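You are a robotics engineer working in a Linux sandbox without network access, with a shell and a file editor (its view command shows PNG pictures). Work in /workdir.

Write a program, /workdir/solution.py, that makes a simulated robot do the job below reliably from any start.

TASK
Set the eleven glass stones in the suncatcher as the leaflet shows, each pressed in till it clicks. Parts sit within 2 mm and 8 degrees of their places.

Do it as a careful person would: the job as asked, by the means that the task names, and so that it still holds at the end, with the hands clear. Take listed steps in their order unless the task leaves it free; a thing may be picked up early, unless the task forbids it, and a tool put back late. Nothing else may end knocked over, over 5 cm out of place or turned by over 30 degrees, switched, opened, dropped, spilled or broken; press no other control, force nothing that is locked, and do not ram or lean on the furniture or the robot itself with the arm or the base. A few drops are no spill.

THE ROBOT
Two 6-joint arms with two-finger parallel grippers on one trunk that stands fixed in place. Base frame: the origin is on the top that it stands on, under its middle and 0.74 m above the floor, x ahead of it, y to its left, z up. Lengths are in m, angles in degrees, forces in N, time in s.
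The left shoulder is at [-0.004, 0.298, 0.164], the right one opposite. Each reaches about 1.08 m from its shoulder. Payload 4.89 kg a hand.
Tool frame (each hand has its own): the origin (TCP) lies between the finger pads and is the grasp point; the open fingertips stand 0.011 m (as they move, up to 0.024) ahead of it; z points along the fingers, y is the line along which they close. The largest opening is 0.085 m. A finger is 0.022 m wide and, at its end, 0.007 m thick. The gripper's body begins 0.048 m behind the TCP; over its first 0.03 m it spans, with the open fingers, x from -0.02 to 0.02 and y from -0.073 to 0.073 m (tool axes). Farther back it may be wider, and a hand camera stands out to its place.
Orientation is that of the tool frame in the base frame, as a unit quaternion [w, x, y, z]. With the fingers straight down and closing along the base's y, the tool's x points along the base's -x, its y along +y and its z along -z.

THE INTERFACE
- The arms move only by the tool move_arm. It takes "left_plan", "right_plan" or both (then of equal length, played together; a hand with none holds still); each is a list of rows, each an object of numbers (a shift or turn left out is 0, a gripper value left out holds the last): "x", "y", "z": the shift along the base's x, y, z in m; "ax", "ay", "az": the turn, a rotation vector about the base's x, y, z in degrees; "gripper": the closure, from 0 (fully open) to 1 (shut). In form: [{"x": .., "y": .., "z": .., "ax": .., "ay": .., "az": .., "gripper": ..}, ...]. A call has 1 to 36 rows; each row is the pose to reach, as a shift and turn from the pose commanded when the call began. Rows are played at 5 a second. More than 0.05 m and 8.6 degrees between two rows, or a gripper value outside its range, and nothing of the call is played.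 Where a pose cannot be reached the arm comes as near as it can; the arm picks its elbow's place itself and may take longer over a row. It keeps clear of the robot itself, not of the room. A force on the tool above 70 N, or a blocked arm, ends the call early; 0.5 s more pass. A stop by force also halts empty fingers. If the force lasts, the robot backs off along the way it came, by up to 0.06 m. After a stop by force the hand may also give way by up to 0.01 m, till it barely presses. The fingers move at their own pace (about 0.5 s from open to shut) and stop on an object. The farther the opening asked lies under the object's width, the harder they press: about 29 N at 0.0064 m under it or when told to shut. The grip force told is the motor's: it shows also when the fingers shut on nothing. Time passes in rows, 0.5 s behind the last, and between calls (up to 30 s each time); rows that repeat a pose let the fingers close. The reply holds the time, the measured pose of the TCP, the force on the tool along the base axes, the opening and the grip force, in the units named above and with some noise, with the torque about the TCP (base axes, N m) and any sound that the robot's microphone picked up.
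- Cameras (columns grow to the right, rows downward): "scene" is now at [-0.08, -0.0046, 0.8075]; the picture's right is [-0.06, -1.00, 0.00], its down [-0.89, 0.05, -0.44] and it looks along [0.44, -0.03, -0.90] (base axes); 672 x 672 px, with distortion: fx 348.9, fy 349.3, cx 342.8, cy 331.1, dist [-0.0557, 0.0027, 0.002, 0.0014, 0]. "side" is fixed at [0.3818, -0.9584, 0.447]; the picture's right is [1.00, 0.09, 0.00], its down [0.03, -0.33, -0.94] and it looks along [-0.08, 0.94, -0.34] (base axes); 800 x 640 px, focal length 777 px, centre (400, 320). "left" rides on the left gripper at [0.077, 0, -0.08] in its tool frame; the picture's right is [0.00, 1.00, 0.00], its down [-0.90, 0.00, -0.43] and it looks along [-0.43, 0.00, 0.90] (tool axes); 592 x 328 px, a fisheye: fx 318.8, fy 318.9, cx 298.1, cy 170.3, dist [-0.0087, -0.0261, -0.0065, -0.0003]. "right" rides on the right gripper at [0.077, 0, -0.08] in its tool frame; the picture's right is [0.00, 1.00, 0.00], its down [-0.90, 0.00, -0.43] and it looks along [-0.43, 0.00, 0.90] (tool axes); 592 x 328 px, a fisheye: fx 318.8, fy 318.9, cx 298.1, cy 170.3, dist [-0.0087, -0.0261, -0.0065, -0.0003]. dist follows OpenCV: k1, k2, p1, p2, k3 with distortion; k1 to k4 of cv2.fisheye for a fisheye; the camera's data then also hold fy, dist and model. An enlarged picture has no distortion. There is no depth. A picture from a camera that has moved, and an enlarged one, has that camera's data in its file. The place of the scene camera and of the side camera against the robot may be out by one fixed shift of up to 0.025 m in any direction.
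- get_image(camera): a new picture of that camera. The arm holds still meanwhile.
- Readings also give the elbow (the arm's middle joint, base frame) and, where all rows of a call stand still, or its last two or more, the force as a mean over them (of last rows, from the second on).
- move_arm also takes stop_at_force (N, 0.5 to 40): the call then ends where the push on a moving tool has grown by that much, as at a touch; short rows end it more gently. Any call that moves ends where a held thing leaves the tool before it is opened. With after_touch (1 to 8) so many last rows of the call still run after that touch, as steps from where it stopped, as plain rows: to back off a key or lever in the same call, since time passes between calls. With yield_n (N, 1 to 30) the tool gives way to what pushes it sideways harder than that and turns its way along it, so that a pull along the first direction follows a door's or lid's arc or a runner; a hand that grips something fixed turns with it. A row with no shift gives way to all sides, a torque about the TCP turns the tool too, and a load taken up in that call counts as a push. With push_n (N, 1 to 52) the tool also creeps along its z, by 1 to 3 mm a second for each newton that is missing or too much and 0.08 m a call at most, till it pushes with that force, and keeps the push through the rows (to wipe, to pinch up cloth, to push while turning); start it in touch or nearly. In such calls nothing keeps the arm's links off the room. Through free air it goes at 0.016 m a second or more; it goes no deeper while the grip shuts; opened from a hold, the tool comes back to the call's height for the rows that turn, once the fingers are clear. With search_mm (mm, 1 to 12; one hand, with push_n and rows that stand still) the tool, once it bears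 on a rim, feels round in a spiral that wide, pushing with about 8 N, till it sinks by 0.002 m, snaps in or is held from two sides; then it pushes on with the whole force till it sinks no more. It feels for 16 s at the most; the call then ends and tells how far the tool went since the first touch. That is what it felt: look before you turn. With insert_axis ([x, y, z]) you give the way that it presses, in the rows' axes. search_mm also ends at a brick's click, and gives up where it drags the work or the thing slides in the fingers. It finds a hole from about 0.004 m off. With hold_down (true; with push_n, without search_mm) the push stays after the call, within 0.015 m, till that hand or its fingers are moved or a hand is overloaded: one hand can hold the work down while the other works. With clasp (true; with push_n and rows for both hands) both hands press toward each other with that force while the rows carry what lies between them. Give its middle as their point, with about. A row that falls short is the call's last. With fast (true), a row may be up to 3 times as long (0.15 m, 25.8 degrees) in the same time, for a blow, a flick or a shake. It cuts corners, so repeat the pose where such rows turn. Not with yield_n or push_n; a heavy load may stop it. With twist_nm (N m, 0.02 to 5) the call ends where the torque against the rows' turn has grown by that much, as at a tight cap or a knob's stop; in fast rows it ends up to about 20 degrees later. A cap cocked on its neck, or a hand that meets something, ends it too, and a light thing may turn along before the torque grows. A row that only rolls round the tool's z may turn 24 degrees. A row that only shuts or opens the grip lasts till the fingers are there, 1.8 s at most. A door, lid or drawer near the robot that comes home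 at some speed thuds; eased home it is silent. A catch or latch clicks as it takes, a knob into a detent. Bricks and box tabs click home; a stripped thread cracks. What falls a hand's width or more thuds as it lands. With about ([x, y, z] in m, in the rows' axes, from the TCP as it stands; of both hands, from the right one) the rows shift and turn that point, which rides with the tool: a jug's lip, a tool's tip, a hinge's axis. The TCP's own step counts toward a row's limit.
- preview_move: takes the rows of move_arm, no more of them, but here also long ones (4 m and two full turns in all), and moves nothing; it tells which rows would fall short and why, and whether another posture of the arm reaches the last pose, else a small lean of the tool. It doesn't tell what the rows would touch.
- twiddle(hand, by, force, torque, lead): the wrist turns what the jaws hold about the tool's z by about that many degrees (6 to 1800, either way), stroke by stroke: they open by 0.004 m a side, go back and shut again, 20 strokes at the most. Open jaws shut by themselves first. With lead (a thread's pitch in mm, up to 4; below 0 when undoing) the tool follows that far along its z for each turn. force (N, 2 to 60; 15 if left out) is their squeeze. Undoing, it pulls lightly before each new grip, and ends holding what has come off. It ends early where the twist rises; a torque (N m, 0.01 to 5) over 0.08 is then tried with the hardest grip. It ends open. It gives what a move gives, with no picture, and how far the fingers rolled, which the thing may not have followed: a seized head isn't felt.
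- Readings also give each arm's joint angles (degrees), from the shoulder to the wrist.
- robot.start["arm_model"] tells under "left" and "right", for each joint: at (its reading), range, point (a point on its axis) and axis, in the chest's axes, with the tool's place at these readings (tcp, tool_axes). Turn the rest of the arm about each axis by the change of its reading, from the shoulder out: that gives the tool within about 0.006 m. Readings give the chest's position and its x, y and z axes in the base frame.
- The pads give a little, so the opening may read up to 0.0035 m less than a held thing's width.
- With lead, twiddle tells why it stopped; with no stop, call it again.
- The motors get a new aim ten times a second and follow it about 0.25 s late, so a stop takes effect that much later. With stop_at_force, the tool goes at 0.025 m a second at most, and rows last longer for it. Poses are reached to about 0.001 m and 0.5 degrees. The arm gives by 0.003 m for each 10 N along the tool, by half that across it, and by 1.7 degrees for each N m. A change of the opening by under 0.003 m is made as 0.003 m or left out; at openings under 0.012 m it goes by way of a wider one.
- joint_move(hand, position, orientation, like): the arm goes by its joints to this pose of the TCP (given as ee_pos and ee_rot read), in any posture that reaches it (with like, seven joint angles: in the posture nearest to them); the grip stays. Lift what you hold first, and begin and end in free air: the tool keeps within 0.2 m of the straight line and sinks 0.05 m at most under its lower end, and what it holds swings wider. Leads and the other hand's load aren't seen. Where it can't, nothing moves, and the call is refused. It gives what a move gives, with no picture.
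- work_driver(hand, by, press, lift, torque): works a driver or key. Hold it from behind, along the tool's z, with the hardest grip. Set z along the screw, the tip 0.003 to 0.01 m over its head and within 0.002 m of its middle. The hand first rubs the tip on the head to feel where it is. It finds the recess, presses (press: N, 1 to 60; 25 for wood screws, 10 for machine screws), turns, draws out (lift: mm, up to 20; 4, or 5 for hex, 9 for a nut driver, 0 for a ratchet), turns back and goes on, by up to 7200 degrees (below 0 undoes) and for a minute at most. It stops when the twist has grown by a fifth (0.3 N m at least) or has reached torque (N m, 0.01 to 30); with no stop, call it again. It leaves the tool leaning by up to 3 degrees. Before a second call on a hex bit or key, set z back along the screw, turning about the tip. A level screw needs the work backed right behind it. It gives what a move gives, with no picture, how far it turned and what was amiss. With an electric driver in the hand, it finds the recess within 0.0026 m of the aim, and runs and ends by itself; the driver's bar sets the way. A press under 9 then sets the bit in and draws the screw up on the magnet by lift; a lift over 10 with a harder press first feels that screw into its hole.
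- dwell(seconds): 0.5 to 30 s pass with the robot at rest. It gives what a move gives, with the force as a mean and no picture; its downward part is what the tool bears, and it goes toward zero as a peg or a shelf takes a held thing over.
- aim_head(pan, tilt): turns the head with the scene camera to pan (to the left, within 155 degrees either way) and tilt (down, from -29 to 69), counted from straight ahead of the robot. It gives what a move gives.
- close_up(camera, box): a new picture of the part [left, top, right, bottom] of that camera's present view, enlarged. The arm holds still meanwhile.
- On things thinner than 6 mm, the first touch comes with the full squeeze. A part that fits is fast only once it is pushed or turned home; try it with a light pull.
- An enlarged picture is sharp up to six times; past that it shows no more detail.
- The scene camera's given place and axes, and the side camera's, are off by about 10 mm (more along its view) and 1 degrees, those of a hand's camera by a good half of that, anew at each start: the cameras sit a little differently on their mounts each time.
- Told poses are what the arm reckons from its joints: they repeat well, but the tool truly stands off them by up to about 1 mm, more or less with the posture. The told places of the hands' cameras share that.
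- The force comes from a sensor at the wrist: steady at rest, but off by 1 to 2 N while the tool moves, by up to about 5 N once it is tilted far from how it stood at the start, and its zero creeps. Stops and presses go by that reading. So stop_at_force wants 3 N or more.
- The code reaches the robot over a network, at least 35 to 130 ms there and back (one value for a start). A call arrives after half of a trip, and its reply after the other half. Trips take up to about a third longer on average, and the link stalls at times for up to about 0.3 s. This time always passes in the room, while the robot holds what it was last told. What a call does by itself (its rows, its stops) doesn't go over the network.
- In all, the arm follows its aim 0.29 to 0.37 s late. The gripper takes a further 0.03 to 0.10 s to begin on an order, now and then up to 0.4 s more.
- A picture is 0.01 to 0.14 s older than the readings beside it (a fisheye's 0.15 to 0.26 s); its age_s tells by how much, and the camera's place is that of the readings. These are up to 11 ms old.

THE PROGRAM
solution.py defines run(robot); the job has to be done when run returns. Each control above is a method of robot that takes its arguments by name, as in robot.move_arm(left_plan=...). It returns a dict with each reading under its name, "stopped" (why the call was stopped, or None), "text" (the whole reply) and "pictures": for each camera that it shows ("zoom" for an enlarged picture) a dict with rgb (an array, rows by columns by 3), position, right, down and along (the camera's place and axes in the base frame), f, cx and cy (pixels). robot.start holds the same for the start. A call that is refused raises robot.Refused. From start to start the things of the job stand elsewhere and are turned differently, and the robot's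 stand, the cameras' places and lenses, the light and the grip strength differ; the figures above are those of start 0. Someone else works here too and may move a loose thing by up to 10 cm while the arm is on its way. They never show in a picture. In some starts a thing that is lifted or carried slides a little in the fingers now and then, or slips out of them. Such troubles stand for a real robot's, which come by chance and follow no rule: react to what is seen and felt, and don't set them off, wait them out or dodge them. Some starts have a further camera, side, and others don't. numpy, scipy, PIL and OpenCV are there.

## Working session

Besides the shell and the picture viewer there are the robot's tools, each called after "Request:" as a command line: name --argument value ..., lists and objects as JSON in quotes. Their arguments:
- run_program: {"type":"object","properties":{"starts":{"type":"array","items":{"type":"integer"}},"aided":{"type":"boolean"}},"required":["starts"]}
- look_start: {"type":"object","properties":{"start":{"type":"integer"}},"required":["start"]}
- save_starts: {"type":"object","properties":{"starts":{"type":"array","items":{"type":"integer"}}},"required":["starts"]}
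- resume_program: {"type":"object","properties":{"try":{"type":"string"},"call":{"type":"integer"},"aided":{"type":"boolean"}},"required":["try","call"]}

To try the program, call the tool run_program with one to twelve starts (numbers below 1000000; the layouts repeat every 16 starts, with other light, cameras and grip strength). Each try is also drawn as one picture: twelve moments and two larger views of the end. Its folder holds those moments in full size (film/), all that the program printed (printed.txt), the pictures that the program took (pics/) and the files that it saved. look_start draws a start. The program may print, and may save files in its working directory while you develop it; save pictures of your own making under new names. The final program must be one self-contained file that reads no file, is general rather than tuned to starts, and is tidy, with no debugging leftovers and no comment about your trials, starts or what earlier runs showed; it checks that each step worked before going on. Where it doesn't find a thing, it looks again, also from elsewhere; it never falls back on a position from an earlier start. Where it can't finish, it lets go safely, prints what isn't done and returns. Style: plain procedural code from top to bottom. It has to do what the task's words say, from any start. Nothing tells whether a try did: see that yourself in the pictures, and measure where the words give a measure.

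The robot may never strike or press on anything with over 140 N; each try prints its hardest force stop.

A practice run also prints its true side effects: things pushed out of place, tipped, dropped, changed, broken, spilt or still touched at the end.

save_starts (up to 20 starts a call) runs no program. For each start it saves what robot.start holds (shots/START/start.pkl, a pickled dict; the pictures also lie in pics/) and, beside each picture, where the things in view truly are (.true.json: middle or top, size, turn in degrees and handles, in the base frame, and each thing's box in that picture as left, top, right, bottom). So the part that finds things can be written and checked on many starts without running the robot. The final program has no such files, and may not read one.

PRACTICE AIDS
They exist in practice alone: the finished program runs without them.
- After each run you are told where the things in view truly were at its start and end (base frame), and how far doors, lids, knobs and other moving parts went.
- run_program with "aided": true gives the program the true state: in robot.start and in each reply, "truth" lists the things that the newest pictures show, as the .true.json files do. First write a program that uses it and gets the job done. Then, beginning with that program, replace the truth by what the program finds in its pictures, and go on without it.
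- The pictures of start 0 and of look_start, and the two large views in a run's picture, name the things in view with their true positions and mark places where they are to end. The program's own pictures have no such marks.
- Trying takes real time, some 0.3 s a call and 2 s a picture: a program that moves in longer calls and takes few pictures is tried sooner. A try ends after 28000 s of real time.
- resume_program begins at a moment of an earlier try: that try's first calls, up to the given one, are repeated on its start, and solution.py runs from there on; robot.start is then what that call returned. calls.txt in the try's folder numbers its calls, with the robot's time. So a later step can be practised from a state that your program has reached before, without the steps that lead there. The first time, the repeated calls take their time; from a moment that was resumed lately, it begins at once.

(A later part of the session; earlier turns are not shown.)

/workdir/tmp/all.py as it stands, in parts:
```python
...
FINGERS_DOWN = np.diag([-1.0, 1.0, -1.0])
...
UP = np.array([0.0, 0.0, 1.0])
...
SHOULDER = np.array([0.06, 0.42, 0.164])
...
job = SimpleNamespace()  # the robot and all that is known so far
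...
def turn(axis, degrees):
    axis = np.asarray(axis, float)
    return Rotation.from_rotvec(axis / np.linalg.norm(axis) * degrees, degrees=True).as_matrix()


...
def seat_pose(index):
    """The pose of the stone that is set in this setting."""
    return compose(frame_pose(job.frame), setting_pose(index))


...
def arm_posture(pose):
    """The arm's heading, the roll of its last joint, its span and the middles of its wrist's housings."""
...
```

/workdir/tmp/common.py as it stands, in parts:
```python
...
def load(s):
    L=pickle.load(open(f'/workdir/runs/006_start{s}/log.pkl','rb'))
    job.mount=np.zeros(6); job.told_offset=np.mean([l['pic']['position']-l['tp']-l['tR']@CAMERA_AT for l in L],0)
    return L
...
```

Request:
run_program --starts '[0,3,11,2]' --aided true

```text
start 0: the program ran to its end; ended at 538 s after 389 calls; force stops 0; side effects: none; picture: runs/009_start0/film.png
truly, at the start (base frame, m): suncatcher frame middle [0.311, 0.131, 0.003], turned 33.0 degrees; large round stone middle [0.42, -0.109, 0.014], turned -78.0 degrees; oval stone middle [0.453, -0.303, 0.008], turned -64.0 degrees; oval stone middle [0.263, -0.313, 0.016], turned -162.0 degrees; oval stone middle [0.311, -0.144, 0.016], turned 54.0 degrees; oval stone middle [0.226, -0.086, 0.016], turned -154.0 degrees; oval stone middle [0.353, -0.28, 0.016], turned -140.0 degrees; small round stone middle [0.339, -0.206, 0.016], turned -32.0 degrees; small round stone middle [0.459, -0.209, 0.008], turned 89.0 degrees; small round stone middle [0.365, -0.141, 0.016], turned -168.0 degrees; small round stone middle [0.255, -0.255, 0.016], turned -99.0 degrees; small round stone middle [0.438, -0.177, 0.008], turned 82.0 degrees; leaflet middle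 [0.578, 0.035, 0.133], turned -92.0 degrees; teal t-shirt middle [0.38, -0.437, 0.032], its own corners (two of the hem, then the upper outer ends) [[0.385, -0.516, 0.001], [0.376, -0.444, 0.001], [0.478, -0.387, 0.001], [0.303, -0.492, 0.001]], the middle of its top edge [0.402, -0.353, 0.005], 20% lying open; window handle middle [0.729, -0.243, 0.587], turned to 0.0 degrees (shut 0.0, open 90.0)
truly, at the end (base frame, m): suncatcher frame middle [0.31, 0.132, 0.003], turned 33.0 degrees; large round stone middle [0.315, 0.125, 0.011], turned -74.0 degrees; oval stone middle [0.312, 0.082, 0.011], turned -94.0 degrees; oval stone middle [0.273, 0.114, 0.011], turned 15.0 degrees; oval stone middle [0.355, 0.109, 0.011], turned 158.0 degrees; oval stone middle [0.342, 0.158, 0.011], turned -129.0 degrees; oval stone middle [0.291, 0.161, 0.011], turned -57.0 degrees; small round stone middle [0.273, 0.074, 0.011], turned -53.0 degrees; small round stone middle [0.379, 0.142, 0.011], turned 50.0 degrees; small round stone middle [0.253, 0.149, 0.011], turned 147.0 degrees; small round stone middle [0.319, 0.191, 0.011], turned -96.0 degrees; small round stone middle [0.35, 0.069, 0.011], turned 55.0 degrees; leaflet middle [0.578, 0.035, 0.133], turned -92.0 degrees; white bead board middle [0.319, -0.19, 0.004], turned -90.0 degrees
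truly, parts that move: window handle turns from 0 (shut) to 90 (open) degrees: 0 at the start, 0 to 0 on the way, 0 at the end
Setback: row 1 steps farther than a row can; nothing moved.
Setback: the small stone is not where it was seen.
All eleven stones are set.

start 3: the program ran to its end; ended at 783 s after 534 calls; force stops 0; side effects: none; picture: runs/009_start3/film.png
truly, at the start (base frame, m): suncatcher frame middle [0.181, 0.184, 0.003], turned 26.0 degrees; large round stone middle [0.271, -0.214, 0.016], turned -93.0 degrees; oval stone middle [0.203, -0.055, 0.016], turned -3.0 degrees; oval stone middle [0.212, -0.258, 0.016], turned -83.0 degrees; oval stone middle [0.139, -0.063, 0.016], turned -57.0 degrees; oval stone middle [0.15, -0.25, 0.016], turned -114.0 degrees; oval stone middle [0.172, -0.128, 0.016], turned 72.0 degrees; small round stone middle [0.262, -0.139, 0.016], turned 92.0 degrees; small round stone middle [0.352, -0.163, 0.008], turned -176.0 degrees; small round stone middle [0.351, -0.228, 0.008], turned 57.0 degrees; small round stone middle [0.329, -0.05, 0.008], turned 101.0 degrees; small round stone middle [0.223, -0.18, 0.016], turned -87.0 degrees; leaflet middle [0.468, 0.125, 0.133], turned -91.0 degrees; teal t-shirt middle [0.28, -0.387, 0.032], its own corners (two of the hem, then the upper outer ends) [[0.285, -0.466, 0.001], [0.276, -0.394, 0.001], [0.378, -0.337, 0.001], [0.203, -0.442, 0.001]], the middle of its top edge [0.302, -0.303, 0.005], 20% lying open; window handle middle [0.629, -0.193, 0.587], turned to 0.0 degrees (shut 0.0, open 90.0)
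truly, at the end (base frame, m): suncatcher frame middle [0.187, 0.174, 0.003], turned 25.0 degrees; large round stone middle [0.191, 0.166, 0.012], turned -91.0 degrees; oval stone middle [0.228, 0.145, 0.011], turned -29.0 degrees; oval stone middle [0.172, 0.205, 0.011], turned 116.0 degrees; oval stone middle [0.183, 0.124, 0.011], turned -100.0 degrees; oval stone middle [0.148, 0.161, 0.011], turned -173.0 degrees; oval stone middle [0.222, 0.196, 0.011], turned -137.0 degrees; small round stone middle [0.219, 0.106, 0.011], turned -170.0 degrees; small round stone middle [0.142, 0.121, 0.011], turned 74.0 degrees; small round stone middle [0.203, 0.231, 0.011], turned 66.0 degrees; small round stone middle [0.133, 0.198, 0.011], turned -134.0 degrees; small round stone middle [0.256, 0.174, 0.011], turned -81.0 degrees; leaflet middle [0.468, 0.125, 0.133], turned -91.0 degrees; white bead board middle [0.219, -0.14, 0.004], turned -90.0 degrees
truly, parts that move: window handle turns from 0 (shut) to 90 (open) degrees: 0 at the start, 0 to 0 on the way, 0 at the end
Setback: the frame was not seen where it should be.
Setback: the oval stone is not where it was seen.
Setback: the fingers met something beside the large stone.
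Setback: the fingers met something beside the large stone.
Setback: the fingers met something beside the large stone.
Setback: the fingers met something beside the large stone.
Setback: the fingers met something beside the large stone.
Setback: the fingers met something beside the large stone.
All eleven stones are set.

start 11: the program ran to its end; ended at 528 s after 369 calls; force stops 0; side effects: none; picture: runs/009_start11/film.png
truly, at the start (base frame, m): suncatcher frame middle [0.229, 0.112, 0.003], turned 144.0 degrees; large round stone middle [0.372, -0.173, 0.013], turned 162.0 degrees; oval stone middle [0.274, -0.168, 0.016], turned 151.0 degrees; oval stone middle [0.33, -0.11, 0.016], turned 86.0 degrees; oval stone middle [0.401, -0.308, 0.008], turned -22.0 degrees; oval stone middle [0.155, -0.158, 0.008], turned -145.0 degrees; oval stone middle [0.217, -0.189, 0.016], turned -22.0 degrees; small round stone middle [0.331, -0.338, 0.008], turned -114.0 degrees; small round stone middle [0.286, -0.28, 0.016], turned 96.0 degrees; small round stone middle [0.399, -0.235, 0.008], turned -5.0 degrees; small round stone middle [0.235, -0.265, 0.016], turned -148.0 degrees; small round stone middle [0.194, -0.26, 0.016], turned -152.0 degrees; leaflet middle [0.517, 0.024, 0.133], turned -87.0 degrees; teal t-shirt middle [0.33, -0.437, 0.032], its own corners (two of the hem, then the upper outer ends) [[0.335, -0.516, 0.001], [0.326, -0.444, 0.001], [0.428, -0.387, 0.001], [0.253, -0.492, 0.001]], the middle of its top edge [0.352, -0.353, 0.005], 20% lying open; window handle middle [0.679, -0.243, 0.587], turned to 0.0 degrees (shut 0.0, open 90.0)
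truly, at the end (base frame, m): suncatcher frame middle [0.229, 0.113, 0.003], turned 143.0 degrees; large round stone middle [0.234, 0.119, 0.011], turned 160.0 degrees; oval stone middle [0.235, 0.162, 0.011], turned -90.0 degrees; oval stone middle [0.275, 0.132, 0.011], turned 17.0 degrees; oval stone middle [0.208, 0.085, 0.011], turned -128.0 degrees; oval stone middle [0.259, 0.084, 0.011], turned -55.0 degrees; oval stone middle [0.194, 0.133, 0.011], turned 161.0 degrees; small round stone middle [0.196, 0.173, 0.011], turned -140.0 degrees; small round stone middle [0.171, 0.1, 0.011], turned -40.0 degrees; small round stone middle [0.274, 0.172, 0.011], turned 1.0 degrees; small round stone middle [0.233, 0.053, 0.011], turned -38.0 degrees; small round stone middle [0.297, 0.098, 0.011], turned -9.0 degrees; leaflet middle [0.517, 0.024, 0.133], turned -87.0 degrees; white bead board middle [0.269, -0.19, 0.004], turned -90.0 degrees
truly, parts that move: window handle turns from 0 (shut) to 90 (open) degrees: 0 at the start, 0 to 0 on the way, 0 at the end
All eleven stones are set.

start 2: the program ran to its end; ended at 501 s after 369 calls; force stops 0; side effects: none; picture: runs/009_start2/film.png
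truly, at the start (base frame, m): suncatcher frame middle [0.238, 0.134, 0.003], turned -111.0 degrees; large round stone middle [0.222, -0.247, 0.016], turned -85.0 degrees; oval stone middle [0.396, -0.12, 0.008], turned 81.0 degrees; oval stone middle [0.304, -0.171, 0.016], turned -35.0 degrees; oval stone middle [0.245, -0.121, 0.016], turned 48.0 degrees; oval stone middle [0.154, -0.057, 0.008], turned -11.0 degrees; oval stone middle [0.254, -0.195, 0.016], turned 81.0 degrees; small round stone middle [0.223, -0.055, 0.016], turned -122.0 degrees; small round stone middle [0.36, -0.036, 0.016], turned -141.0 degrees; small round stone middle [0.262, -0.075, 0.016], turned 109.0 degrees; small round stone middle [0.403, -0.168, 0.008], turned 161.0 degrees; small round stone middle [0.331, -0.221, 0.016], turned 178.0 degrees; leaflet middle [0.528, 0.146, 0.133], turned -91.0 degrees; teal t-shirt middle [0.33, -0.387, 0.032], its own corners (two of the hem, then the upper outer ends) [[0.334, -0.466, 0.001], [0.326, -0.394, 0.001], [0.428, -0.338, 0.001], [0.253, -0.442, 0.001]], the middle of its top edge [0.352, -0.303, 0.005], 20% lying open; white bead board middle [0.269, -0.14, 0.004], turned -90.0 degrees
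truly, at the end (base frame, m): suncatcher frame middle [0.239, 0.129, 0.003], turned -111.0 degrees; large round stone middle [0.231, 0.132, 0.011], turned -91.0 degrees; oval stone middle [0.272, 0.117, 0.011], turned 160.0 degrees; oval stone middle [0.208, 0.168, 0.011], turned 123.0 degrees; oval stone middle [0.229, 0.089, 0.011], turned 87.0 degrees; oval stone middle [0.258, 0.165, 0.011], turned -128.0 degrees; oval stone middle [0.19, 0.12, 0.011], turned -165.0 degrees; small round stone middle [0.295, 0.149, 0.011], turned -135.0 degrees; small round stone middle [0.17, 0.155, 0.011], turned -14.0 degrees; small round stone middle [0.268, 0.077, 0.011], turned 85.0 degrees; small round stone middle [0.19, 0.08, 0.011], turned 45.0 degrees; small round stone middle [0.234, 0.198, 0.011], turned -179.0 degrees; leaflet middle [0.528, 0.146, 0.133], turned -91.0 degrees; white bead board middle [0.269, -0.14, 0.004], turned -90.0 degrees
All eleven stones are set.
```

```bash
cd /workdir && cat > tmp/tr.sh <<'E'
#!/bin/bash
# tr.sh run from to
awk -F'[][]' -v a=$2 -v b=$3 '$2>=a && $2<=b' /workdir/runs/$1/trace.txt | sed -e 's/(left hand): the force on the tool changed by as much as was asked; the commanded pose now [a-z]*//' -e 's/  */ /g' | cut -c1-${4:-175}
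E
chmod +x tmp/tr.sh; grep -n -E 'SETBACK|SLIDE|PRESS|pop|thud' runs/009_*/trace.txt | cut -c1-150; tmp/tr.sh 009_start3 30 125; tmp/tr.sh 009_start3 375 540 | grep -vE 'frame moved|settle'
```

```text
runs/009_start0/trace.txt:91:[241] SETBACK the small stone is not where it was seen
runs/009_start3/trace.txt:13:[58] SLIDE [ 17.1  -46.98   0.  ]
runs/009_start3/trace.txt:17:[66]    stopped: stopped in row 5 (left hand): the force on the tool changed by as much as was asked; the commanded pose 
runs/009_start3/trace.txt:20:[71] SETBACK the frame was not seen where it should be
runs/009_start3/trace.txt:25:[86] SLIDE [  6.95 -39.39   0.  ]
runs/009_start3/trace.txt:44:[129] SETBACK the oval stone is not where it was seen
runs/009_start3/trace.txt:148:[378] SLIDE [-6.63 38.27 -0.  ]
runs/009_start3/trace.txt:152:[385] SETBACK the fingers met something beside the large stone
runs/009_start3/trace.txt:157:[401] SLIDE [-6.63 38.27 -0.  ]
runs/009_start3/trace.txt:161:[408] SETBACK the fingers met something beside the large stone
runs/009_start3/trace.txt:166:[424] SLIDE [-6.63 38.27 -0.  ]
runs/009_start3/trace.txt:170:[431] SETBACK the fingers met something beside the large stone
runs/009_start3/trace.txt:175:[447] SLIDE [-6.63 38.27 -0.  ]
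runs/009_start3/trace.txt:179:[454] SETBACK the fingers met something beside the large stone
runs/009_start3/trace.txt:184:[470] SLIDE [-6.63 38.27 -0.  ]
runs/009_start3/trace.txt:188:[477] SETBACK the fingers met something beside the large stone
runs/009_start3/trace.txt:193:[493] SLIDE [-6.63 38.27 -0.  ]
runs/009_start3/trace.txt:197:[500] SETBACK the fingers met something beside the large stone
runs/009_start3/trace.txt:202:[516] SLIDE [-6.63 38.27 -0.  ]
[32] mount [ 2.16 -0.31 5.16 -0.32 0.2 -0.69] frame [185.51 176.29 0.03 44.11] stones 11
[32] FILL 0 t 46.9
[39] LOOK large [ 271.27 -213.64 15.65] tilt 0.0 yaw -3.5 ev 0.91 low 7.7 n 128 misfit 0.06 | true err [ 0.27 0.36 -0.35] tilt 0 yaw -93.0
[41] plan [ 0. 0. 20.] pitch 0.0 rx 0.0 tips 4.5 w 50.3 open 39 yaw,tilt [69. -0. 0. 0.]
[45] settle err [ 0.31 0.22 -0.06] [ 0.1 -0.35 -0.07]
[47] grasp [ 0.3 0. 19.94] pitch 0.0 rx 0.0 tips 4.4 w 30.0
[49] held [ 0.6 0.05 19.94] pitch 0.0 rx -0.0 tips 4.4 w 30.0 True [(64, 0.08)] | true err [ 0.35 0.44 -0.27] tilt 0 yaw -93.0 inhand [ 1.1 0.2 19.7]
[52] frame moved [-0.19 -0.02 -0.17 0.03] share 0.69
[52] held [ 0.46 0.06 20.07] pitch 0.4 rx -0.0 tips 4.5 w 30.0 True [(64, 0.23), (64, 0.22)] | true err [ 0.55 0.17 -0.14] tilt 0 yaw -91.0 inhand [ 0.8 0.5 19.9]
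[55] settle err [-0.07 -0.22 0.08] [-0.24 -0.43 0.14]
[56] stopped: stopped in row 10 ['heard: snap'] F [0.6, -0.5, 1.7] w 0.03 pos [185.2 176.8 31. ]
[56] release at [185. 176.24 10.93] tilt 0.1 yaw -0.7
[58] SLIDE [ 17.1 -46.98 0. ]
[60] plan [ 0. 0. 20.] pitch 0.0 rx 0.0 tips 4.5 w 50.3 open 39 yaw,tilt [67. 0. -0. 0.]
[63] settle err [0.08 0.03 0.15] [ 0.1 0.06 -0.15]
[65] grasp [ 0.02 0. 19.65] pitch 0.0 rx 0.0 tips 4.1 w 30.0
[66] stopped: stopped in row 5 ['heard: pop'] F [0.2, -1.2, 2.1] w 0.03 pos [189.7 166.1 31.7]
[71] frame moved [-1.66 -1.24 -2.9 -3.12] share 0.05
[71] frame moved [-1.03 -0.09 -1.77 -0.38] share 0.04
[71] SETBACK the frame was not seen where it should be
[86] frame moved [ 0.02 -0.39 0.09 -0.21] share 0.78
[86] frame moved [-0. 0. 0. -0.] share 0.78
[86] check frame [190.02 165.61 0.09 43.93] [0]
[86] survey frame [190.02 165.61 0.09 43.93] stones [('s', [224, -180]), ('o', [203, -55]), ('s', [329, -49]), ('o', [212, -257]), ('s', [262, -138]), ('o', [140, -62]), ('o',
[86] SLIDE [ 6.95 -39.39 0. ]
[88] plan [ 0. 0. 20.] pitch 0.0 rx 0.0 tips 4.5 w 50.3 open 39 yaw,tilt [-46. 0. -0. 0.]
[91] settle err [-0.52 -0.31 0.11] [-0.15 -0.06 -0.08]
[93] grasp [ 0.47 0. 20.31] pitch 0.0 rx 0.0 tips 4.8 w 30.0
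[99] frame moved [-0.32 1.12 0.05 -0.49] share 0.76
[99] frame moved [ 0. -0. -0. 0.] share 0.76
[99] check frame [196.65 127.34 0.14 43.44] [0]
[99] FILL 1 t 146.8
[106] LOOK oval [ 172.48 -127.87 15.5 ] tilt 0.0 yaw 71.1 ev 0.77 low 7.5 n 128 misfit 0.17 | true err [ 0.48 0.13 -0.5 ] tilt 0 yaw 72.0
[108] plan [ 0. 0. 20.49] pitch 0.0 rx 0.0 tips 4.5 w 56.2 open 31 yaw,tilt [-109. 0. -0. 0.]
[112] settle err [ 0.29 -0.49 -0.12] [0.19 0.13 0.07]
[114] grasp [ 0. -0. 20.57] pitch 0.0 rx 0.0 tips 4.6 w 21.8
[116] held [-0.16 0.13 20.53] pitch 0.0 rx -0.0 tips 4.5 w 21.8 True [(64, 0.17)] | true err [ 0.6 -0.01 -0.62] tilt 2 yaw 72.0 inhand [-0.3 -0.4 19.9]
[119] frame moved [ 0.03 0.09 -0.22 0. ] share 0.83
[119] held [-0.23 0.15 20.5 ] pitch 0.0 rx -0.0 tips 4.5 w 21.8 True [(64, 0.15)] | true err [-0.04 0.96 0.03] tilt 3 yaw -136.0 inhand [ 0.4 -0.6 20.5]
[122] settle err [-0.14 -0.23 -0.42] [-0.08 -0.06 -0.12]
[123] stopped: stopped in row 10 ['heard: snap'] F [-1.6, 1.2, 3.6] w 0.0218 pos [227.7 156.6 31.4]
[123] release at [227.9 156.66 10.9 ] tilt 0.7 yaw -136.7
[125] FILL 2 t 184.1
[376] stopped: stopped in row 10 ['heard: snap'] F [0.1, -0.7, 2.4] w 0.0166 pos [263. 136.7 32.3]
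[376] release at [262.93 136.64 11.22] tilt 0.3 yaw 7.4
[378] SLIDE [-6.63 38.27 -0. ]
[380] plan [ 0. 0. 20.] pitch 0.0 rx 0.0 tips 4.5 w 50.3 open 34 yaw,tilt [-47. 0. -0. 0.]
[384] stopped: stopped in row 9 [] F [0.3, 0.1, 2.0] w 0.0344 pos [197.6 127.7 34.7]
[385] SETBACK the fingers met something beside the large stone
[401] check frame [197.57 128.15 0.01 43.3 ] [0, 1, 2, 3, 4, 5, 6, 7, 8, 9, 10]
[401] survey frame [197.57 128.15 0.01 43.3 ] stones []
[401] SLIDE [-6.63 38.27 -0. ]
[403] plan [ 0. 0. 20.] pitch 0.0 rx 0.0 tips 4.5 w 50.3 open 34 yaw,tilt [-47. 0. -0. 0.]
[407] stopped: stopped in row 9 [] F [0.5, 0.0, 2.0] w 0.0344 pos [198.6 127.4 34.9]
[408] SETBACK the fingers met something beside the large stone
[424] check frame [197.62 128. 0.21 43.3 ] [0, 1, 2, 3, 4, 5, 6, 7, 8, 9, 10]
[424] survey frame [197.62 128. 0.21 43.3 ] stones []
[424] SLIDE [-6.63 38.27 -0. ]
[426] plan [ 0. 0. 20.] pitch 0.0 rx 0.0 tips 4.5 w 50.3 open 34 yaw,tilt [-47. 0. -0. 0.]
[430] stopped: stopped in row 9 [] F [0.4, -0.1, 1.9] w 0.0344 pos [197.9 128. 34.7]
[431] SETBACK the fingers met something beside the large stone
[447] check frame [197.58 128.3 0.22 43.33] [0, 1, 2, 3, 4, 5, 6, 7, 8, 9, 10]
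[447] survey frame [197.58 128.3 0.22 43.33] stones []
[447] SLIDE [-6.63 38.27 -0. ]
[449] plan [ 0. 0. 20.] pitch 0.0 rx 0.0 tips 4.5 w 50.3 open 34 yaw,tilt [-47. 0. -0. 0.]
[453] stopped: stopped in row 9 [] F [-0.2, 0.2, 1.9] w 0.0344 pos [198.2 127.3 34.4]
[454] SETBACK the fingers met something beside the large stone
[470] check frame [197.67 128.12 0.05 43.32] [0, 1, 2, 3, 4, 5, 6, 7, 8, 9, 10]
[470] survey frame [197.67 128.12 0.05 43.32] stones []
[470] SLIDE [-6.63 38.27 -0. ]
[472] plan [ 0. 0. 20.] pitch 0.0 rx 0.0 tips 4.5 w 50.3 open 34 yaw,tilt [-47. 0. -0. 0.]
[476] stopped: stopped in row 9 [] F [-0.4, -0.4, 1.7] w 0.0344 pos [197.7 127.4 34.5]
[477] SETBACK the fingers met something beside the large stone
[493] check frame [197.58 128.01 0.16 43.32] [0, 1, 2, 3, 4, 5, 6, 7, 8, 9, 10]
[493] survey frame [197.58 128.01 0.16 43.32] stones []
[493] SLIDE [-6.63 38.27 -0. ]
[495] plan [ 0. 0. 20.] pitch 0.0 rx 0.0 tips 4.5 w 50.3 open 34 yaw,tilt [-47. 0. -0. 0.]
[499] stopped: stopped in row 9 [] F [0.0, 0.4, 2.6] w 0.0344 pos [197.7 127.6 34.7]
[500] SETBACK the fingers met something beside the large stone
[516] check frame [197.7 128.02 0.21 43.34] [0, 1, 2, 3, 4, 5, 6, 7, 8, 9, 10]
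[516] survey frame [197.7 128.02 0.21 43.34] stones []
[516] SLIDE [-6.63 38.27 -0. ]
[518] plan [ 6. 0. 20.] pitch 0.0 rx 0.0 tips 4.5 w 50.3 open 34 yaw,tilt [-137. 0. -0. 0.]
[523] grasp [ 6.18 0. 19.65] pitch 0.0 rx 0.0 tips 4.1 w 30.0
[529] check frame [190.94 166.07 0.11 43.24] [0, 1, 2, 3, 4, 5, 6, 7, 8, 9, 10]
[533] check frame [190.94 166.08 0.13 43.27] [0, 1, 2, 3, 4, 5, 6, 7, 8, 9, 10]
```

View /workdir/runs/009_start3/film.png

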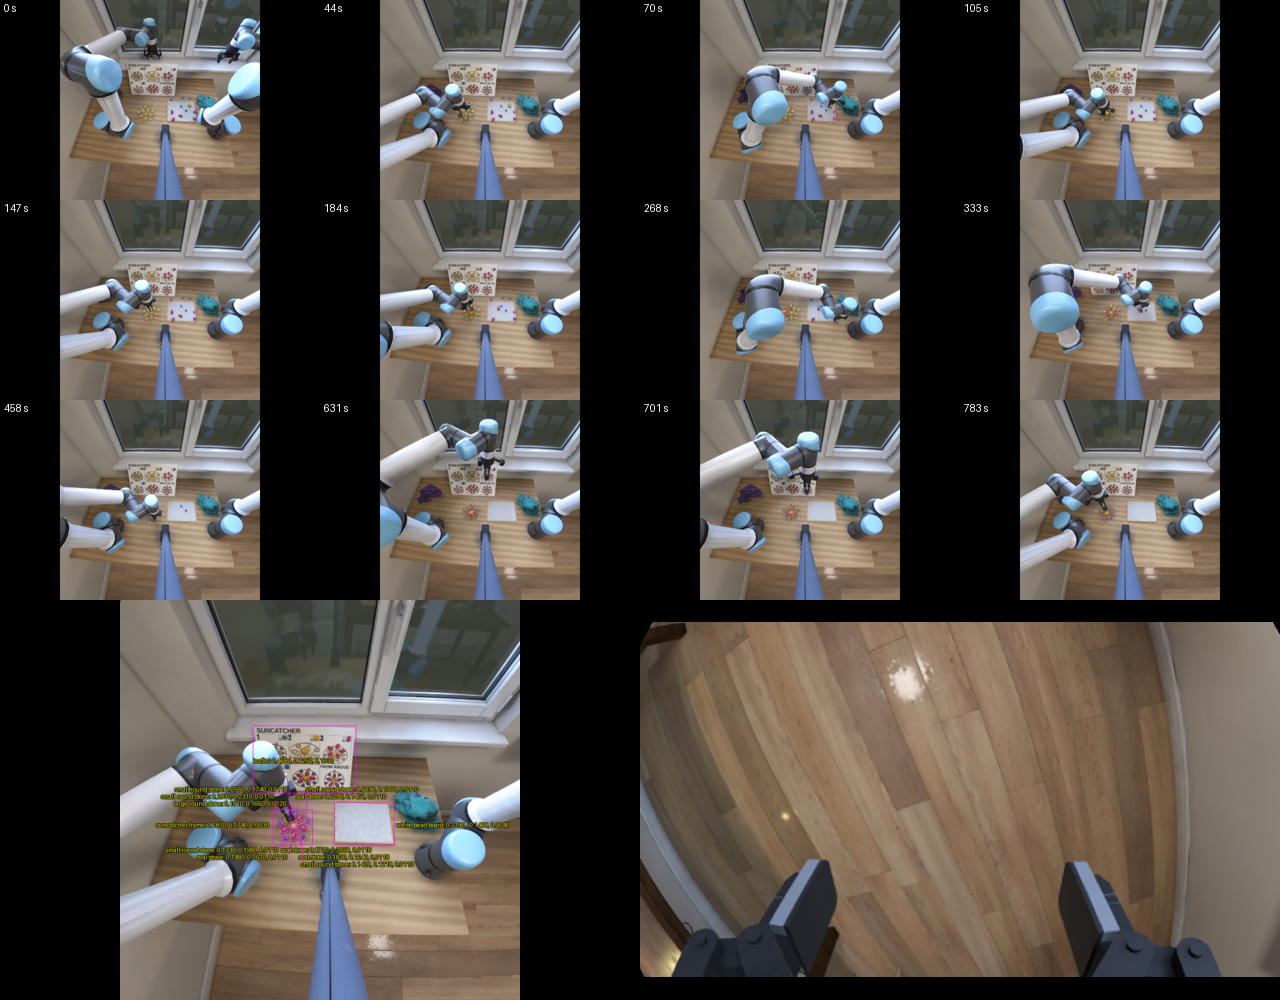

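```bash
cd /workdir && cat dev/e5.py; cat runs/007_start3/printed.txt | cut -c1-330 | head -40; python3 - <<'E'
import sys; sys.path.insert(0,'tmp')
from common import *
import json
for s in range(16):
    T={}
    for f in glob.glob(f'shots/{s}/pics/*.true.json')+glob.glob(f'shots/{s}/*.true.json'):
        d=json.load(open(f)); d=d if isinstance(d,list) else d.get('things',d)
        for t in d: T[t['name']]=t
    t=T.get('suncatcher frame')
    if not t: print(s,'none',list(T)); continue
    c=np.array(t.get('centre',t.get('middle'))); yaw=t['yaw']+90
    c=c-turn(UP,yaw)@[.008,0,0]; job.frame=np.r_[c[:2]*1000,0,yaw]
    d=[np.linalg.norm(seat_pose(i)[0][:2]-SHOULDER[:2]) for i in range(11)]
    sp=[arm_posture((seat_pose(i)[0]+.02*UP,FINGERS_DOWN))[2] for i in range(11)]
    print(s,c[:2],'dist',np.round(d,3),'min span %.3f %.3f'%(min(sp[1:6]),min(sp[6:])))
E
```

```text
def run(robot):
    import io,contextlib
    S['robot']=robot; note(robot.start)
    with contextlib.redirect_stdout(io.StringIO()):
        p,R=pose(); go([p[0],p[1],0.34]); go([0.3,0.1,0.34],tool(-60)); go([0.25,0.1,0.1],tool(-60))
    first=True
    for d in (0.17,0.185,0.2,0.215,0.23,0.26):
        line=''
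        for yaw in range(-240,110,30):
            P=np.array([.06,.42,.028])+Rz(-62)@[d,0,0]
            p0,R0=pose(); w=np.array([0,0,yaw+60.])
            rows_=[dict(zip(['x','y','z','ax','ay','az'],map(float,np.r_[a,w]))) for a in (0*p0,P-p0+[0,0,.05],P-p0)]
            rows_[0]['gripper']=0.7
            r=robot.preview_move(left_plan=rows_)
            if first or (d==.2 and yaw==-60): print({k:v for k,v in r.items() if k not in('pictures','truth')}); first=False
            line+=' %d:%s'%(yaw,'ok' if 'short' not in r['text'] else 'X')
            S.setdefault('log',[]).append((d,yaw,r['text']))
        print(d,line)
    dump()
{'stopped': None, 'text': 'left hand would fall short: row 1, 2, 3 (row 1: joint 6 at its end (1 is at the shoulder); short by 0.002 m and 26.0 degrees; no clear posture reaches the last pose from here; it does with the tool turned by [8.0, -13.0, 0.0] degrees about the base axes)', 'left hand would fall short': 'row 1, 2, 3 (ro
0.17  -240:X -210:X -180:X -150:X -120:X -90:X -60:X -30:X 0:X 30:X 60:X 90:X
0.185  -240:X -210:X -180:X -150:X -120:X -90:X -60:X -30:X 0:X 30:X 60:X 90:X
{'stopped': None, 'text': "left hand would fall short: row 3 (row 3: the arm would meet the robot's body; short by 0.048 m and 0.0 degrees; another posture of the arm reaches the last pose)", 'left hand would fall short': "row 3 (row 3: the arm would meet the robot's body; short by 0.048 m and 0.0 degrees; another posture of the
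0.2  -240:X -210:X -180:X -150:X -120:X -90:X -60:X -30:X 0:X 30:X 60:X 90:X
0.215  -240:X -210:X -180:X -150:X -120:X -90:X -60:X -30:X 0:X 30:X 60:X 90:X
0.23  -240:X -210:X -180:X -150:X -120:X -90:X -60:X -30:X 0:X 30:X 60:X 90:X
0.26  -240:X -210:X -180:ok -150:ok -120:ok -90:ok -60:ok -30:ok 0:ok 30:ok 60:ok 90:ok
0 [0.315 0.124] dist [0.391 0.348 0.374 0.423 0.429 0.385 0.334 0.408 0.456 0.424 0.346] min span 0.247 0.233
1 [0.217 0.126] dist [0.333 0.299 0.348 0.376 0.35  0.3   0.318 0.388 0.389 0.32  0.267] min span 0.199 0.170
2 [0.231 0.137] dist [0.331 0.365 0.318 0.288 0.321 0.367 0.355 0.278 0.281 0.358 0.396] min span 0.189 0.181
3 [0.185 0.177] dist [0.273 0.23  0.262 0.309 0.309 0.264 0.222 0.299 0.339 0.301 0.224] min span 0.140 0.134
4 [0.187 0.16 ] dist [0.29  0.251 0.296 0.332 0.314 0.263 0.262 0.337 0.351 0.291 0.226] min span 0.156 0.136
5 [0.273 0.026] dist [0.448 0.449 0.407 0.424 0.475 0.489 0.412 0.386 0.453 0.511 0.489] min span 0.304 0.284
6 [0.189 0.097] dist [0.348 0.388 0.347 0.306 0.328 0.378 0.386 0.309 0.289 0.36  0.413] min span 0.207 0.190
7 [0.174 0.124] dist [0.317 0.36  0.337 0.287 0.281 0.329 0.376 0.311 0.252 0.297 0.369] min span 0.183 0.157
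8 [0.369 0.078] dist [0.46  0.474 0.426 0.427 0.477 0.503 0.442 0.394 0.447 0.516 0.514] min span 0.323 0.292
9 [0.259 0.061] dist [0.411 0.441 0.392 0.369 0.408 0.45  0.424 0.352 0.369 0.446 0.476] min span 0.267 0.250
10 [0.287 0.141] dist [0.36  0.322 0.369 0.403 0.382 0.331 0.335 0.409 0.42  0.356 0.295] min span 0.222 0.196
11 [0.234 0.118] dist [0.348 0.368 0.391 0.359 0.311 0.317 0.407 0.399 0.327 0.282 0.341] min span 0.211 0.184
12 [0.193 0.092] dist [0.354 0.394 0.382 0.332 0.313 0.354 0.418 0.363 0.293 0.316 0.394] min span 0.212 0.194
13 [0.287 0.171] dist [0.337 0.302 0.304 0.354 0.38  0.352 0.271 0.325 0.393 0.391 0.321] min span 0.203 0.174
14 [0.188 0.136] dist [0.311 0.354 0.329 0.279 0.276 0.325 0.368 0.3   0.245 0.295 0.365] min span 0.179 0.152
15 [0.372 0.171] dist [0.399 0.439 0.43  0.381 0.357 0.396 0.464 0.413 0.341 0.357 0.435] min span 0.256 0.240
```

```bash
cd /workdir && grep -n -i -E 'refus' runs/009_start0/calls.txt; tmp/tr.sh 009_start0 30 62; tmp/tr.sh 009_start0 150 260 | grep -vE 'frame moved|settle'; grep -h -E 'held  ' runs/009_start{0,2,11,3}/trace.txt | awk '{print}' | grep -E 'False|\), \(' | cut -c1-200
```

```text
[32] mount [-5.53 -4.98 -9.64 0.16 -0.45 0.06] frame [315.36 124.45 0.02 51.06] stones 11
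[32] FILL 0 t 44.8
[39] LOOK large [ 419.37 -108.47 13.74] tilt 28.7 yaw 4.5 ev 0.79 low 0.1 n 128 misfit 0.21 | true err [-0.63 0.53 -0.26] tilt 30 yaw -78.0
[41] plan [-6. 0. 21.] pitch 0.0 rx 0.0 tips 5.5 w 50.4 open 39 yaw,tilt [-1. 0. 29. -0.]
[45] settle err [ 0.41 -0.2 0.15] [-0. 0.09 -0.39]
[47] grasp [-5.93 0. 20.88] pitch 0.0 rx 0.0 tips 5.4 w 29.5
[49] held [-5.87 -0.05 20.89] pitch -0.0 rx 0.0 tips 5.4 w 29.5 True [(64, 0.16)] | true err [0.14 0.36 0.25] tilt 30 yaw -78.0 inhand [-5.9 -0.4 21.2]
[52] frame moved [ 0.42 0.13 -0.37 -0.06] share 0.68
[52] held [-5.87 -0.05 20.89] pitch -0.0 rx 0.0 tips 5.4 w 29.5 False [(64, 0.43), (64, 0.43)] | true err [ 0.03 0.01 -0.02] tilt 2 yaw -74.0 inhand [-5.8 -0.1 20.9]
[55] settle err [-0.01 0.12 -0.04] [ 0.12 -0.34 -0.39]
[56] stopped: stopped in row 11 ['heard: snap'] F [0.6, -0.6, 0.2] w 0.0295 pos [309.6 124.5 31.7]
[56] release at [315.64 124.62 10.86] tilt 0.5 yaw 5.7
[58] FILL 1 t 85.8
[159] check frame [314.39 125.41 0.02 51.3 ] [0, 1, 2, 3]
[159] survey frame [314.39 125.41 0.02 51.3 ] stones [('o', [309, -143]), ('s', [254, -254]), ('s', [338, -204]), ('s', [363, -139]), ('s', [435, -176]), ('s', [459, -207]), (
[159] FILL 4 t 221.3
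[166] LOOK oval [ 452.79 -302.52 7.63] tilt 0.0 yaw 117.4 ev 0.78 low -0.4 n 128 misfit 0.18 | true err [-0.21 0.48 -0.37] tilt 0 yaw -64.0
[168] plan [ 0. 0. 20.49] pitch 0.0 rx 0.0 tips 4.5 w 56.4 open 31 yaw,tilt [-63. 0. 0. -0.]
[174] grasp [ 0.25 0. 20.59] pitch 0.0 rx 0.0 tips 4.6 w 22.1
[176] held [ 0.33 -0.06 20.58] pitch 0.0 rx 0.0 tips 4.6 w 22.1 True [(64, 0.11)] | true err [ 0.09 -0.51 -0.53] tilt 1 yaw -64.0 inhand [ 0.8 0.1 20.1]
[179] held [ 0.52 -0.09 20.57] pitch 0.0 rx 0.0 tips 4.6 w 22.1 True [(64, 0.14)] | true err [-0.06 -0.06 0.24] tilt 1 yaw -94.0 inhand [ 0.6 -0. 20.8]
[183] stopped: stopped in row 11 ['heard: snap'] F [0.6, -0.2, 1.5] w 0.0221 pos [311.9 82. 30.9]
[183] release at [311.83 82.47 10.33] tilt 0.2 yaw 87.5
[185] FILL 5 t 260.6
[192] LOOK oval [ 311.32 -143.91 15.76] tilt 0.0 yaw 55.8 ev 0.70 low 7.8 n 128 misfit 0.30 | true err [ 0.32 0.09 -0.24] tilt 0 yaw 54.0
[194] plan [ 0. 0. 20.49] pitch 0.0 rx 0.0 tips 4.5 w 56.4 open 31 yaw,tilt [-124. 0. -0. 0.]
[200] grasp [ 0.14 -0. 20.51] pitch 0.0 rx 0.0 tips 4.5 w 22.1
[202] held [-0.14 0.04 20.5 ] pitch 0.0 rx -0.0 tips 4.5 w 22.1 True [(64, 0.1)] | true err [0.07 0.12 0.05] tilt 1 yaw 54.0 inhand [-0.3 0. 20.6]
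[205] held [-0.12 -0.01 20.47] pitch 0.0 rx -0.0 tips 4.5 w 22.1 True [(64, 0.17)] | true err [ 0.18 0.29 -0.18] tilt 1 yaw 158.0 inhand [-0.1 -0.3 20.3]
[209] stopped: stopped in row 11 ['heard: snap'] F [0.6, -0.1, 2.3] w 0.0221 pos [354.9 110. 30.8]
[209] release at [355.01 109.95 10.33] tilt 0.0 yaw 159.1
[211] FILL 6 t 295.7
[218] LOOK small [ 254.97 -254.4 15.22] tilt 0.0 yaw -5.1 ev 0.89 low 7.2 n 128 misfit 0.20 | true err [-0.03 0.6 -0.78] tilt 0 yaw -99.0
[220] plan [ 0. 0. 20.8] pitch 0.0 rx 0.0 tips 4.5 w 36.7 open 26 yaw,tilt [82. -0. -0. 0.]
[226] grasp [-0.49 -0. 20.82] pitch 0.0 rx 0.0 tips 4.5 w 16.8
[228] held [-1.25 0.01 20.8 ] pitch -0.0 rx -0.0 tips 4.5 w 16.8 True [(64, 0.16)] | true err [ 0.06 1.15 -1.12] tilt 0 yaw -99.0 inhand [-0.1 -0.1 19.7]
[231] held [-1.14 -0.05 20.79] pitch -0.0 rx -0.0 tips 4.5 w 16.8 True [(64, 0.08)] | true err [-0.19 0.63 -1.44] tilt 1 yaw -97.0 inhand [-0.5 -0.3 19.3]
[235] stopped: stopped in row 11 [] F [1.0, -0.1, 2.5] w 0.0168 pos [318.5 190.8 31. ]
[235] back -0.78
[235] release at [318.75 191.83 10.21] tilt 0.3 yaw -2.9
[236] stopped: None ['heard: snap'] F [-0.1, 0.2, 1.2] w 0.0235 pos [318.4 190.8 30.9]
[237] FILL 7 t 332.9
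[241] SETBACK the small stone is not where it was seen
[257] check frame [314.6 125.06 0. 51.35] [0, 1, 2, 3, 4, 5, 6]
[257] survey frame [314.6 125.06 0. 51.35] stones [('s', [366, -141]), ('s', [340, -207]), ('s', [440, -176]), ('s', [461, -210])]
[257] FILL 7 t 357.5
[52]   held  [-5.87 -0.05 20.89] pitch -0.0 rx 0.0 tips 5.4 w 29.5 False [(64, 0.43), (64, 0.43)] | true err [ 0.03  0.01 -0.02] tilt 2 yaw -74.0 inhand [-5.8 -0.1 20.9]
[52]   held  [-0.52  0.1  19.96] pitch -0.2 rx -0.0 tips 4.4 w 29.3 True [(64, 0.36), (64, 0.34)] | true err [-0.08 -0.83  0.04] tilt 0 yaw -91.0 inhand [ 0.2 -0.3 20. ]
[202]   held  [-0.77 -0.1  21.22] pitch 71.1 rx -1.4 tips -2.2 w 36.1 True [(64, 0.2), (64, 0.12)] | true err [-0.76 -0.63  0.02] tilt 90 yaw 91.0 inhand [-1.5  0.5 21.4]
[49]   held  [-2.55  0.04 20.82] pitch -0.2 rx 0.0 tips 5.3 w 29.6 True [(64, 0.23), (64, 0.22)] | true err [-0.63 -0.12  0.68] tilt 24 yaw 162.0 inhand [-3.4 -0.2 21.2]
[52]   held  [-2.55  0.04 20.82] pitch -0.2 rx 0.0 tips 5.3 w 29.6 False [(64, 0.58), (64, 0.47)] | true err [ 0.03 -0.57 -0.1 ] tilt 1 yaw 160.0 inhand [-2.7  0.6 20.7]
[231]   held  [ 0.53  0.12 24.47] pitch 152.4 rx 0.0 tips 2.5 w 16.8 True [(64, 0.26), (64, 0.19)] | true err [-1.22  0.4  -0.46] tilt 180 yaw -114.0 inhand [-0.2  1.2 24.4]
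[52]   held  [ 0.46  0.06 20.07] pitch 0.4 rx -0.0 tips 4.5 w 30.0 True [(64, 0.23), (64, 0.22)] | true err [ 0.55  0.17 -0.14] tilt 0 yaw -91.0 inhand [ 0.8  0.5 19.9]
```

```bash
cd /workdir && tmp/tr.sh 009_start0 125 160; sed -n 136,146p runs/009_start0/calls.txt; tmp/tr.sh 009_start2 190 260 | grep -vE 'frame moved|settle'; tmp/tr.sh 009_start11 210 290 | grep -vE 'frame moved|settle'
```

```text
[127] settle err [ 0.17 0.25 -0.14] [ 0.32 0.17 -0.21]
[129] grasp [ 0.31 -0. 20.45] pitch 0.0 rx 0.0 tips 4.5 w 22.1
[131] held [-0.1 0.03 20.42] pitch 0.0 rx -0.0 tips 4.4 w 22.1 True [(64, 0.1)] | true err [ 0.07 0.52 -0.25] tilt 2 yaw -162.0 inhand [ 0.1 -0.4 20.2]
[134] frame moved [-1.12 0.53 0.07 0.14] share 0.77
[134] held [-0.04 0.06 20.41] pitch 0.0 rx -0.0 tips 4.4 w 22.1 True [(64, 0.11)] | true err [ 0.21 -0.33 0.03] tilt 2 yaw 15.0 inhand [-0.2 -0.3 20.4]
[137] settle err [ 0.3 -0.04 -0.15] [0.09 0.14 0.24]
[138] stopped: stopped in row 11 ['heard: snap'] F [0.4, 0.1, 1.3] w 0.0221 pos [273.2 114.8 30.7]
[138] release at [273.18 114.73 10.29] tilt 0.0 yaw -164.5
[140] FILL 4 t 199.1
[159] frame moved [ 2.39 -0.59 0.02 0.03] share 0.80
[159] frame moved [ 0. -0. -0. 0.] share 0.80
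[159] check frame [314.39 125.41 0.02 51.3 ] [0, 1, 2, 3]
[159] survey frame [314.39 125.41 0.02 51.3 ] stones [('o', [309, -143]), ('s', [254, -254]), ('s', [338, -204]), ('s', [363, -139]), ('s', [435, -176]), ('s', [459, -207]), (
[159] FILL 4 t 221.3
136 192.1 s move_arm
137 193.4 s move_arm
138 196.1 s move_arm
139 197.2 s move_arm
140 199.1 s move_arm
141 200.2 s move_arm
142 200.4 s preview_move
143 202.3 s move_arm
144 203.4 s move_arm
145 206.6 s move_arm
146 209.1 s move_arm
[192] LOOK oval [ 236.78 -143.23 18.42] tilt 87.6 yaw -88.9 ev 0.57 low 7.2 n 128 misfit 0.11 | true err [-1.22 -0.23 -0.58] tilt 90 yaw 91.0
[194] plan [ 0. 0. 20.32] pitch 70.0 rx 0.0 tips -3.2 w 56.8 open 45 yaw,tilt [ 2. -6. -18. 0.]
[200] grasp [ 0.21 0. 21.29] pitch 70.0 rx 0.0 tips -3.1 w 36.1
[202] held [-0.77 -0.1 21.22] pitch 71.1 rx -1.4 tips -2.2 w 36.1 True [(64, 0.2), (64, 0.12)] | true err [-0.76 -0.63 0.02] tilt 90 yaw 91.0 inhand [-1.5 0.5 21.4]
[205] stopped: stopped in row 14 [] F [4.2, 1.2, 3.9] w 0.0361 pos [ 252.9 -144. 32.7]
[206] release at [ 237.16 -143.85 19.24] tilt 21.2 yaw -88.7
[208] put down [ 237.16 -143.85 16. ] [ 0. -0. 50. 0.]
[215] LOOK oval [ 237.95 -143.92 15.45] tilt 0.0 yaw 94.3 ev 0.84 low 7.5 n 128 misfit 0.14 | true err [-0.05 0.08 -0.55] tilt 0 yaw 94.0
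[217] plan [ 0. 0. 20.49] pitch 0.0 rx 0.0 tips 4.5 w 56.8 open 31 yaw,tilt [-86. 0. 0. -0.]
[223] grasp [ 0.37 -0. 21. ] pitch 0.0 rx 0.0 tips 5.0 w 22.0
[225] held [-0.02 0.07 20.96] pitch 0.0 rx -0.0 tips 5.0 w 22.0 True [(64, 0.12)] | true err [-0.8 -1.07 -0.97] tilt 2 yaw 94.0 inhand [ 1. 1. 20.]
[228] held [ 0.12 0.07 20.93] pitch 0.0 rx -0.0 tips 4.9 w 22.0 True [(64, 0.16)] | true err [-0.88 -1.03 -0.4 ] tilt 1 yaw 159.0 inhand [-0.3 1.3 20.5]
[232] stopped: stopped in row 10 ['heard: snap'] F [-2.1, 3.3, 7.8] w 0.022 pos [273. 118.9 31.8]
[232] release at [272.85 118.93 10.87] tilt 0.2 yaw 159.8
[234] FILL 6 t 324.8
[241] LOOK small [ 330.29 -221.41 15.45] tilt 0.0 yaw 9.6 ev 0.97 low 7.4 n 128 misfit 0.16 | true err [-0.71 -0.41 -0.55] tilt 0 yaw 178.0
[243] plan [ 0. 0. 20.8] pitch 0.0 rx 0.0 tips 4.5 w 36.7 open 26 yaw,tilt [71. 0. -0. 0.]
[249] grasp [ 0.09 -0. 20.59] pitch 0.0 rx 0.0 tips 4.3 w 16.7
[251] held [-0.65 0.04 20.57] pitch -0.0 rx -0.0 tips 4.3 w 16.7 True [(64, 0.13)] | true err [-1.12 -0.53 0.27] tilt 0 yaw 178.0 inhand [-1.5 -0.8 20.8]
[254] held [-0.7 -0.02 20.57] pitch -0.0 rx -0.0 tips 4.3 w 16.7 True [(64, 0.09)] | true err [ 0.08 -0.84 -0.02] tilt 0 yaw -179.0 inhand [-1.5 0.3 20.6]
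[258] stopped: stopped in row 10 ['heard: snap'] F [0.0, -0.5, 0.4] w 0.0167 pos [234.5 199.3 31.1]
[258] release at [234.75 199.99 10.53] tilt 0.1 yaw 12.4
[260] FILL 7 t 360.6
[212] stopped: stopped in row 8 ['heard: snap'] F [0.2, 0.0, 1.8] w 0.0168 pos [274.6 172.5 32.5]
[212] release at [274.29 172.37 11.84] tilt 0.2 yaw 23.9
[214] FILL 7 t 307.7
[221] LOOK small [ 330.64 -338.24 7.35] tilt 180.0 yaw 164.6 ev 0.93 low -0.0 n 128 misfit 0.15 | true err [-0.36 -0.24 -0.65] tilt 180 yaw -114.0
[223] plan [ 0. 0. 24.8] pitch 150.0 rx 0.0 tips 2.1 w 37.1 open 26 yaw,tilt [-79. -29. -6. 0.]
[229] grasp [ 0.29 0. 24.99] pitch 150.0 rx 0.0 tips 1.8 w 16.8
[231] held [ 0.53 0.12 24.47] pitch 152.4 rx 0.0 tips 2.5 w 16.8 True [(64, 0.26), (64, 0.19)] | true err [-1.22 0.4 -0.46] tilt 180 yaw -114.0 inhand [-0.2 1.2 24.4]
[234] stopped: stopped in row 13 [] F [1.0, -0.7, 2.7] w 0.0168 pos [ 236. -147.7 32.5]
[235] release at [ 236.27 -128.76 18.34] tilt 102.2 yaw 174.2
[237] put down [ 236.27 -128.76 16. ] [-90. 50. 0. -0.]
[244] LOOK small [ 236.05 -129.92 16.54] tilt 88.2 yaw 0.9 ev 0.71 low 7.9 n 128 misfit 0.13 | true err [ 0.05 0.08 -0.46] tilt 90 yaw 180.0
[246] plan [ 0. 0. 21.8] pitch 65.0 rx 0.0 tips -3.0 w 37.1 open 26 yaw,tilt [-89. -23. -0. 0.]
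[252] grasp [-0.02 0. 21.71] pitch 65.0 rx 0.0 tips -3.0 w 16.8
[254] held [ 0.1 0.11 21.7 ] pitch 65.0 rx -0.0 tips -3.2 w 16.8 True [(53, 0.14)] | true err [-0.3 1.32 0.58] tilt 90 yaw 180.0 inhand [-0.9 0.4 22.8]
[257] stopped: stopped in row 13 [] F [1.0, -0.3, 2.8] w 0.0168 pos [ 235.5 -144. 32.1]
[258] release at [ 235.58 -127.55 19.49] tilt 15.1 yaw 6.8
[260] put down [ 235.58 -127.55 16. ] [-90. 50. 0. -0.]
[267] LOOK small [ 235.79 -128.97 15.85] tilt 0.0 yaw 12.0 ev 0.92 low 7.9 n 128 misfit 0.13 | true err [-0.21 0.03 -0.15] tilt 0 yaw 123.0
[269] plan [ 0. 0. 20.8] pitch 0.0 rx 0.0 tips 4.5 w 36.8 open 26 yaw,tilt [-9. -0. -0. 0.]
[275] grasp [-0.44 -0. 20.64] pitch 0.0 rx 0.0 tips 4.3 w 16.8
[277] held [-0.38 0.1 20.61] pitch -0.0 rx -0.0 tips 4.3 w 16.8 True [(64, 0.16)] | true err [-0.2 -0.01 -0.07] tilt 1 yaw 123.0 inhand [-0.6 0.1 20.5]
[280] held [-0.32 0.1 20.59] pitch -0.0 rx -0.0 tips 4.3 w 16.8 True [(64, 0.14)] | true err [-0.86 -0.3 0.13] tilt 1 yaw -138.0 inhand [-0.6 -0.8 20.7]
[284] stopped: stopped in row 11 ['heard: snap'] F [1.2, -1.1, -0.9] w 0.0168 pos [196.7 173. 31.3]
[284] release at [196.66 173.38 10.71] tilt 0.2 yaw 110.2
[286] FILL 8 t 414.2
```

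```bash
cd /workdir && cat > tmp/st.py <<'E'
import sys,re,glob,numpy as np
np.set_printoptions(precision=2,suppress=True,linewidth=200)
for d in sorted(glob.glob('/workdir/runs/%s*'%sys.argv[1])):
    t=open(d+'/trace.txt').read()
    L=[(m[1],float(m[2]),float(m[3]),float(m[4])) for m in re.finditer(r'LOOK (\w+) .*? tilt 0.0 .*?ev ([\d.]+) low ([-\d.]+) .*?misfit ([\d.]+)',t)]
    lo=lambda k:np.array([x[2]-8*(x[2]>4) for x in L if x[0]==k])
    print(d.split('/')[-1],'large',lo('large'),'oval',lo('oval'),'small',lo('small'),'ev min %.2f misfit max %.2f'%(min(x[1] for x in L),max(x[3] for x in L)))
    print('    release z',np.array([float(m[1].split()[2]) for m in re.finditer(r"snap'\][^\n]*\n[^\n]*release at \[(.*?)\]",t)]),'share',min(float(x) for x in re.findall(r'share ([\d.]+)',t)))
E
python3 tmp/st.py 009
```

```text
009_start0 large [] oval [-0.4 -0.4 -0.4 -0.4 -0.2] small [-0.8 -0.3 -0.2 -0.5 -0.1] ev min 0.70 misfit max 0.30
    release z [10.86 10.39 10.22 10.29 10.33 10.33 10.13 10.12 10.01 10.15] share 0.68
009_start11 large [] oval [-0.3 -0.1 -0.2 -0.5 -0.7] small [-0.  -0.1 -0.3 -0.5 -0.5] ev min 0.66 misfit max 0.16
    release z [11.1  10.79 10.95 11.27 11.43 10.85 11.84 10.71 11.08 10.87] share 0.65
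009_start2 large [-0.3] oval [-0.4 -0.1 -0.5 -0.7 -0.5] small [-0.6 -0.3 -0.2 -0.3 -0.4] ev min 0.72 misfit max 0.17
    release z [10.74 10.62 11.4  11.21 10.59 10.87 10.53 10.95 11.36 10.67 10.58] share 0.68
009_start3 large [-0.3] oval [-0.5 -0.4 -0.3 -0.6 -0.5] small [-0.1 -0.4 -0.1 -0.7 -0.4] ev min 0.76 misfit max 0.17
    release z [10.93 10.9  11.26 10.92 11.   10.95 10.83 11.05 11.02 10.35 11.22] share 0.04
```

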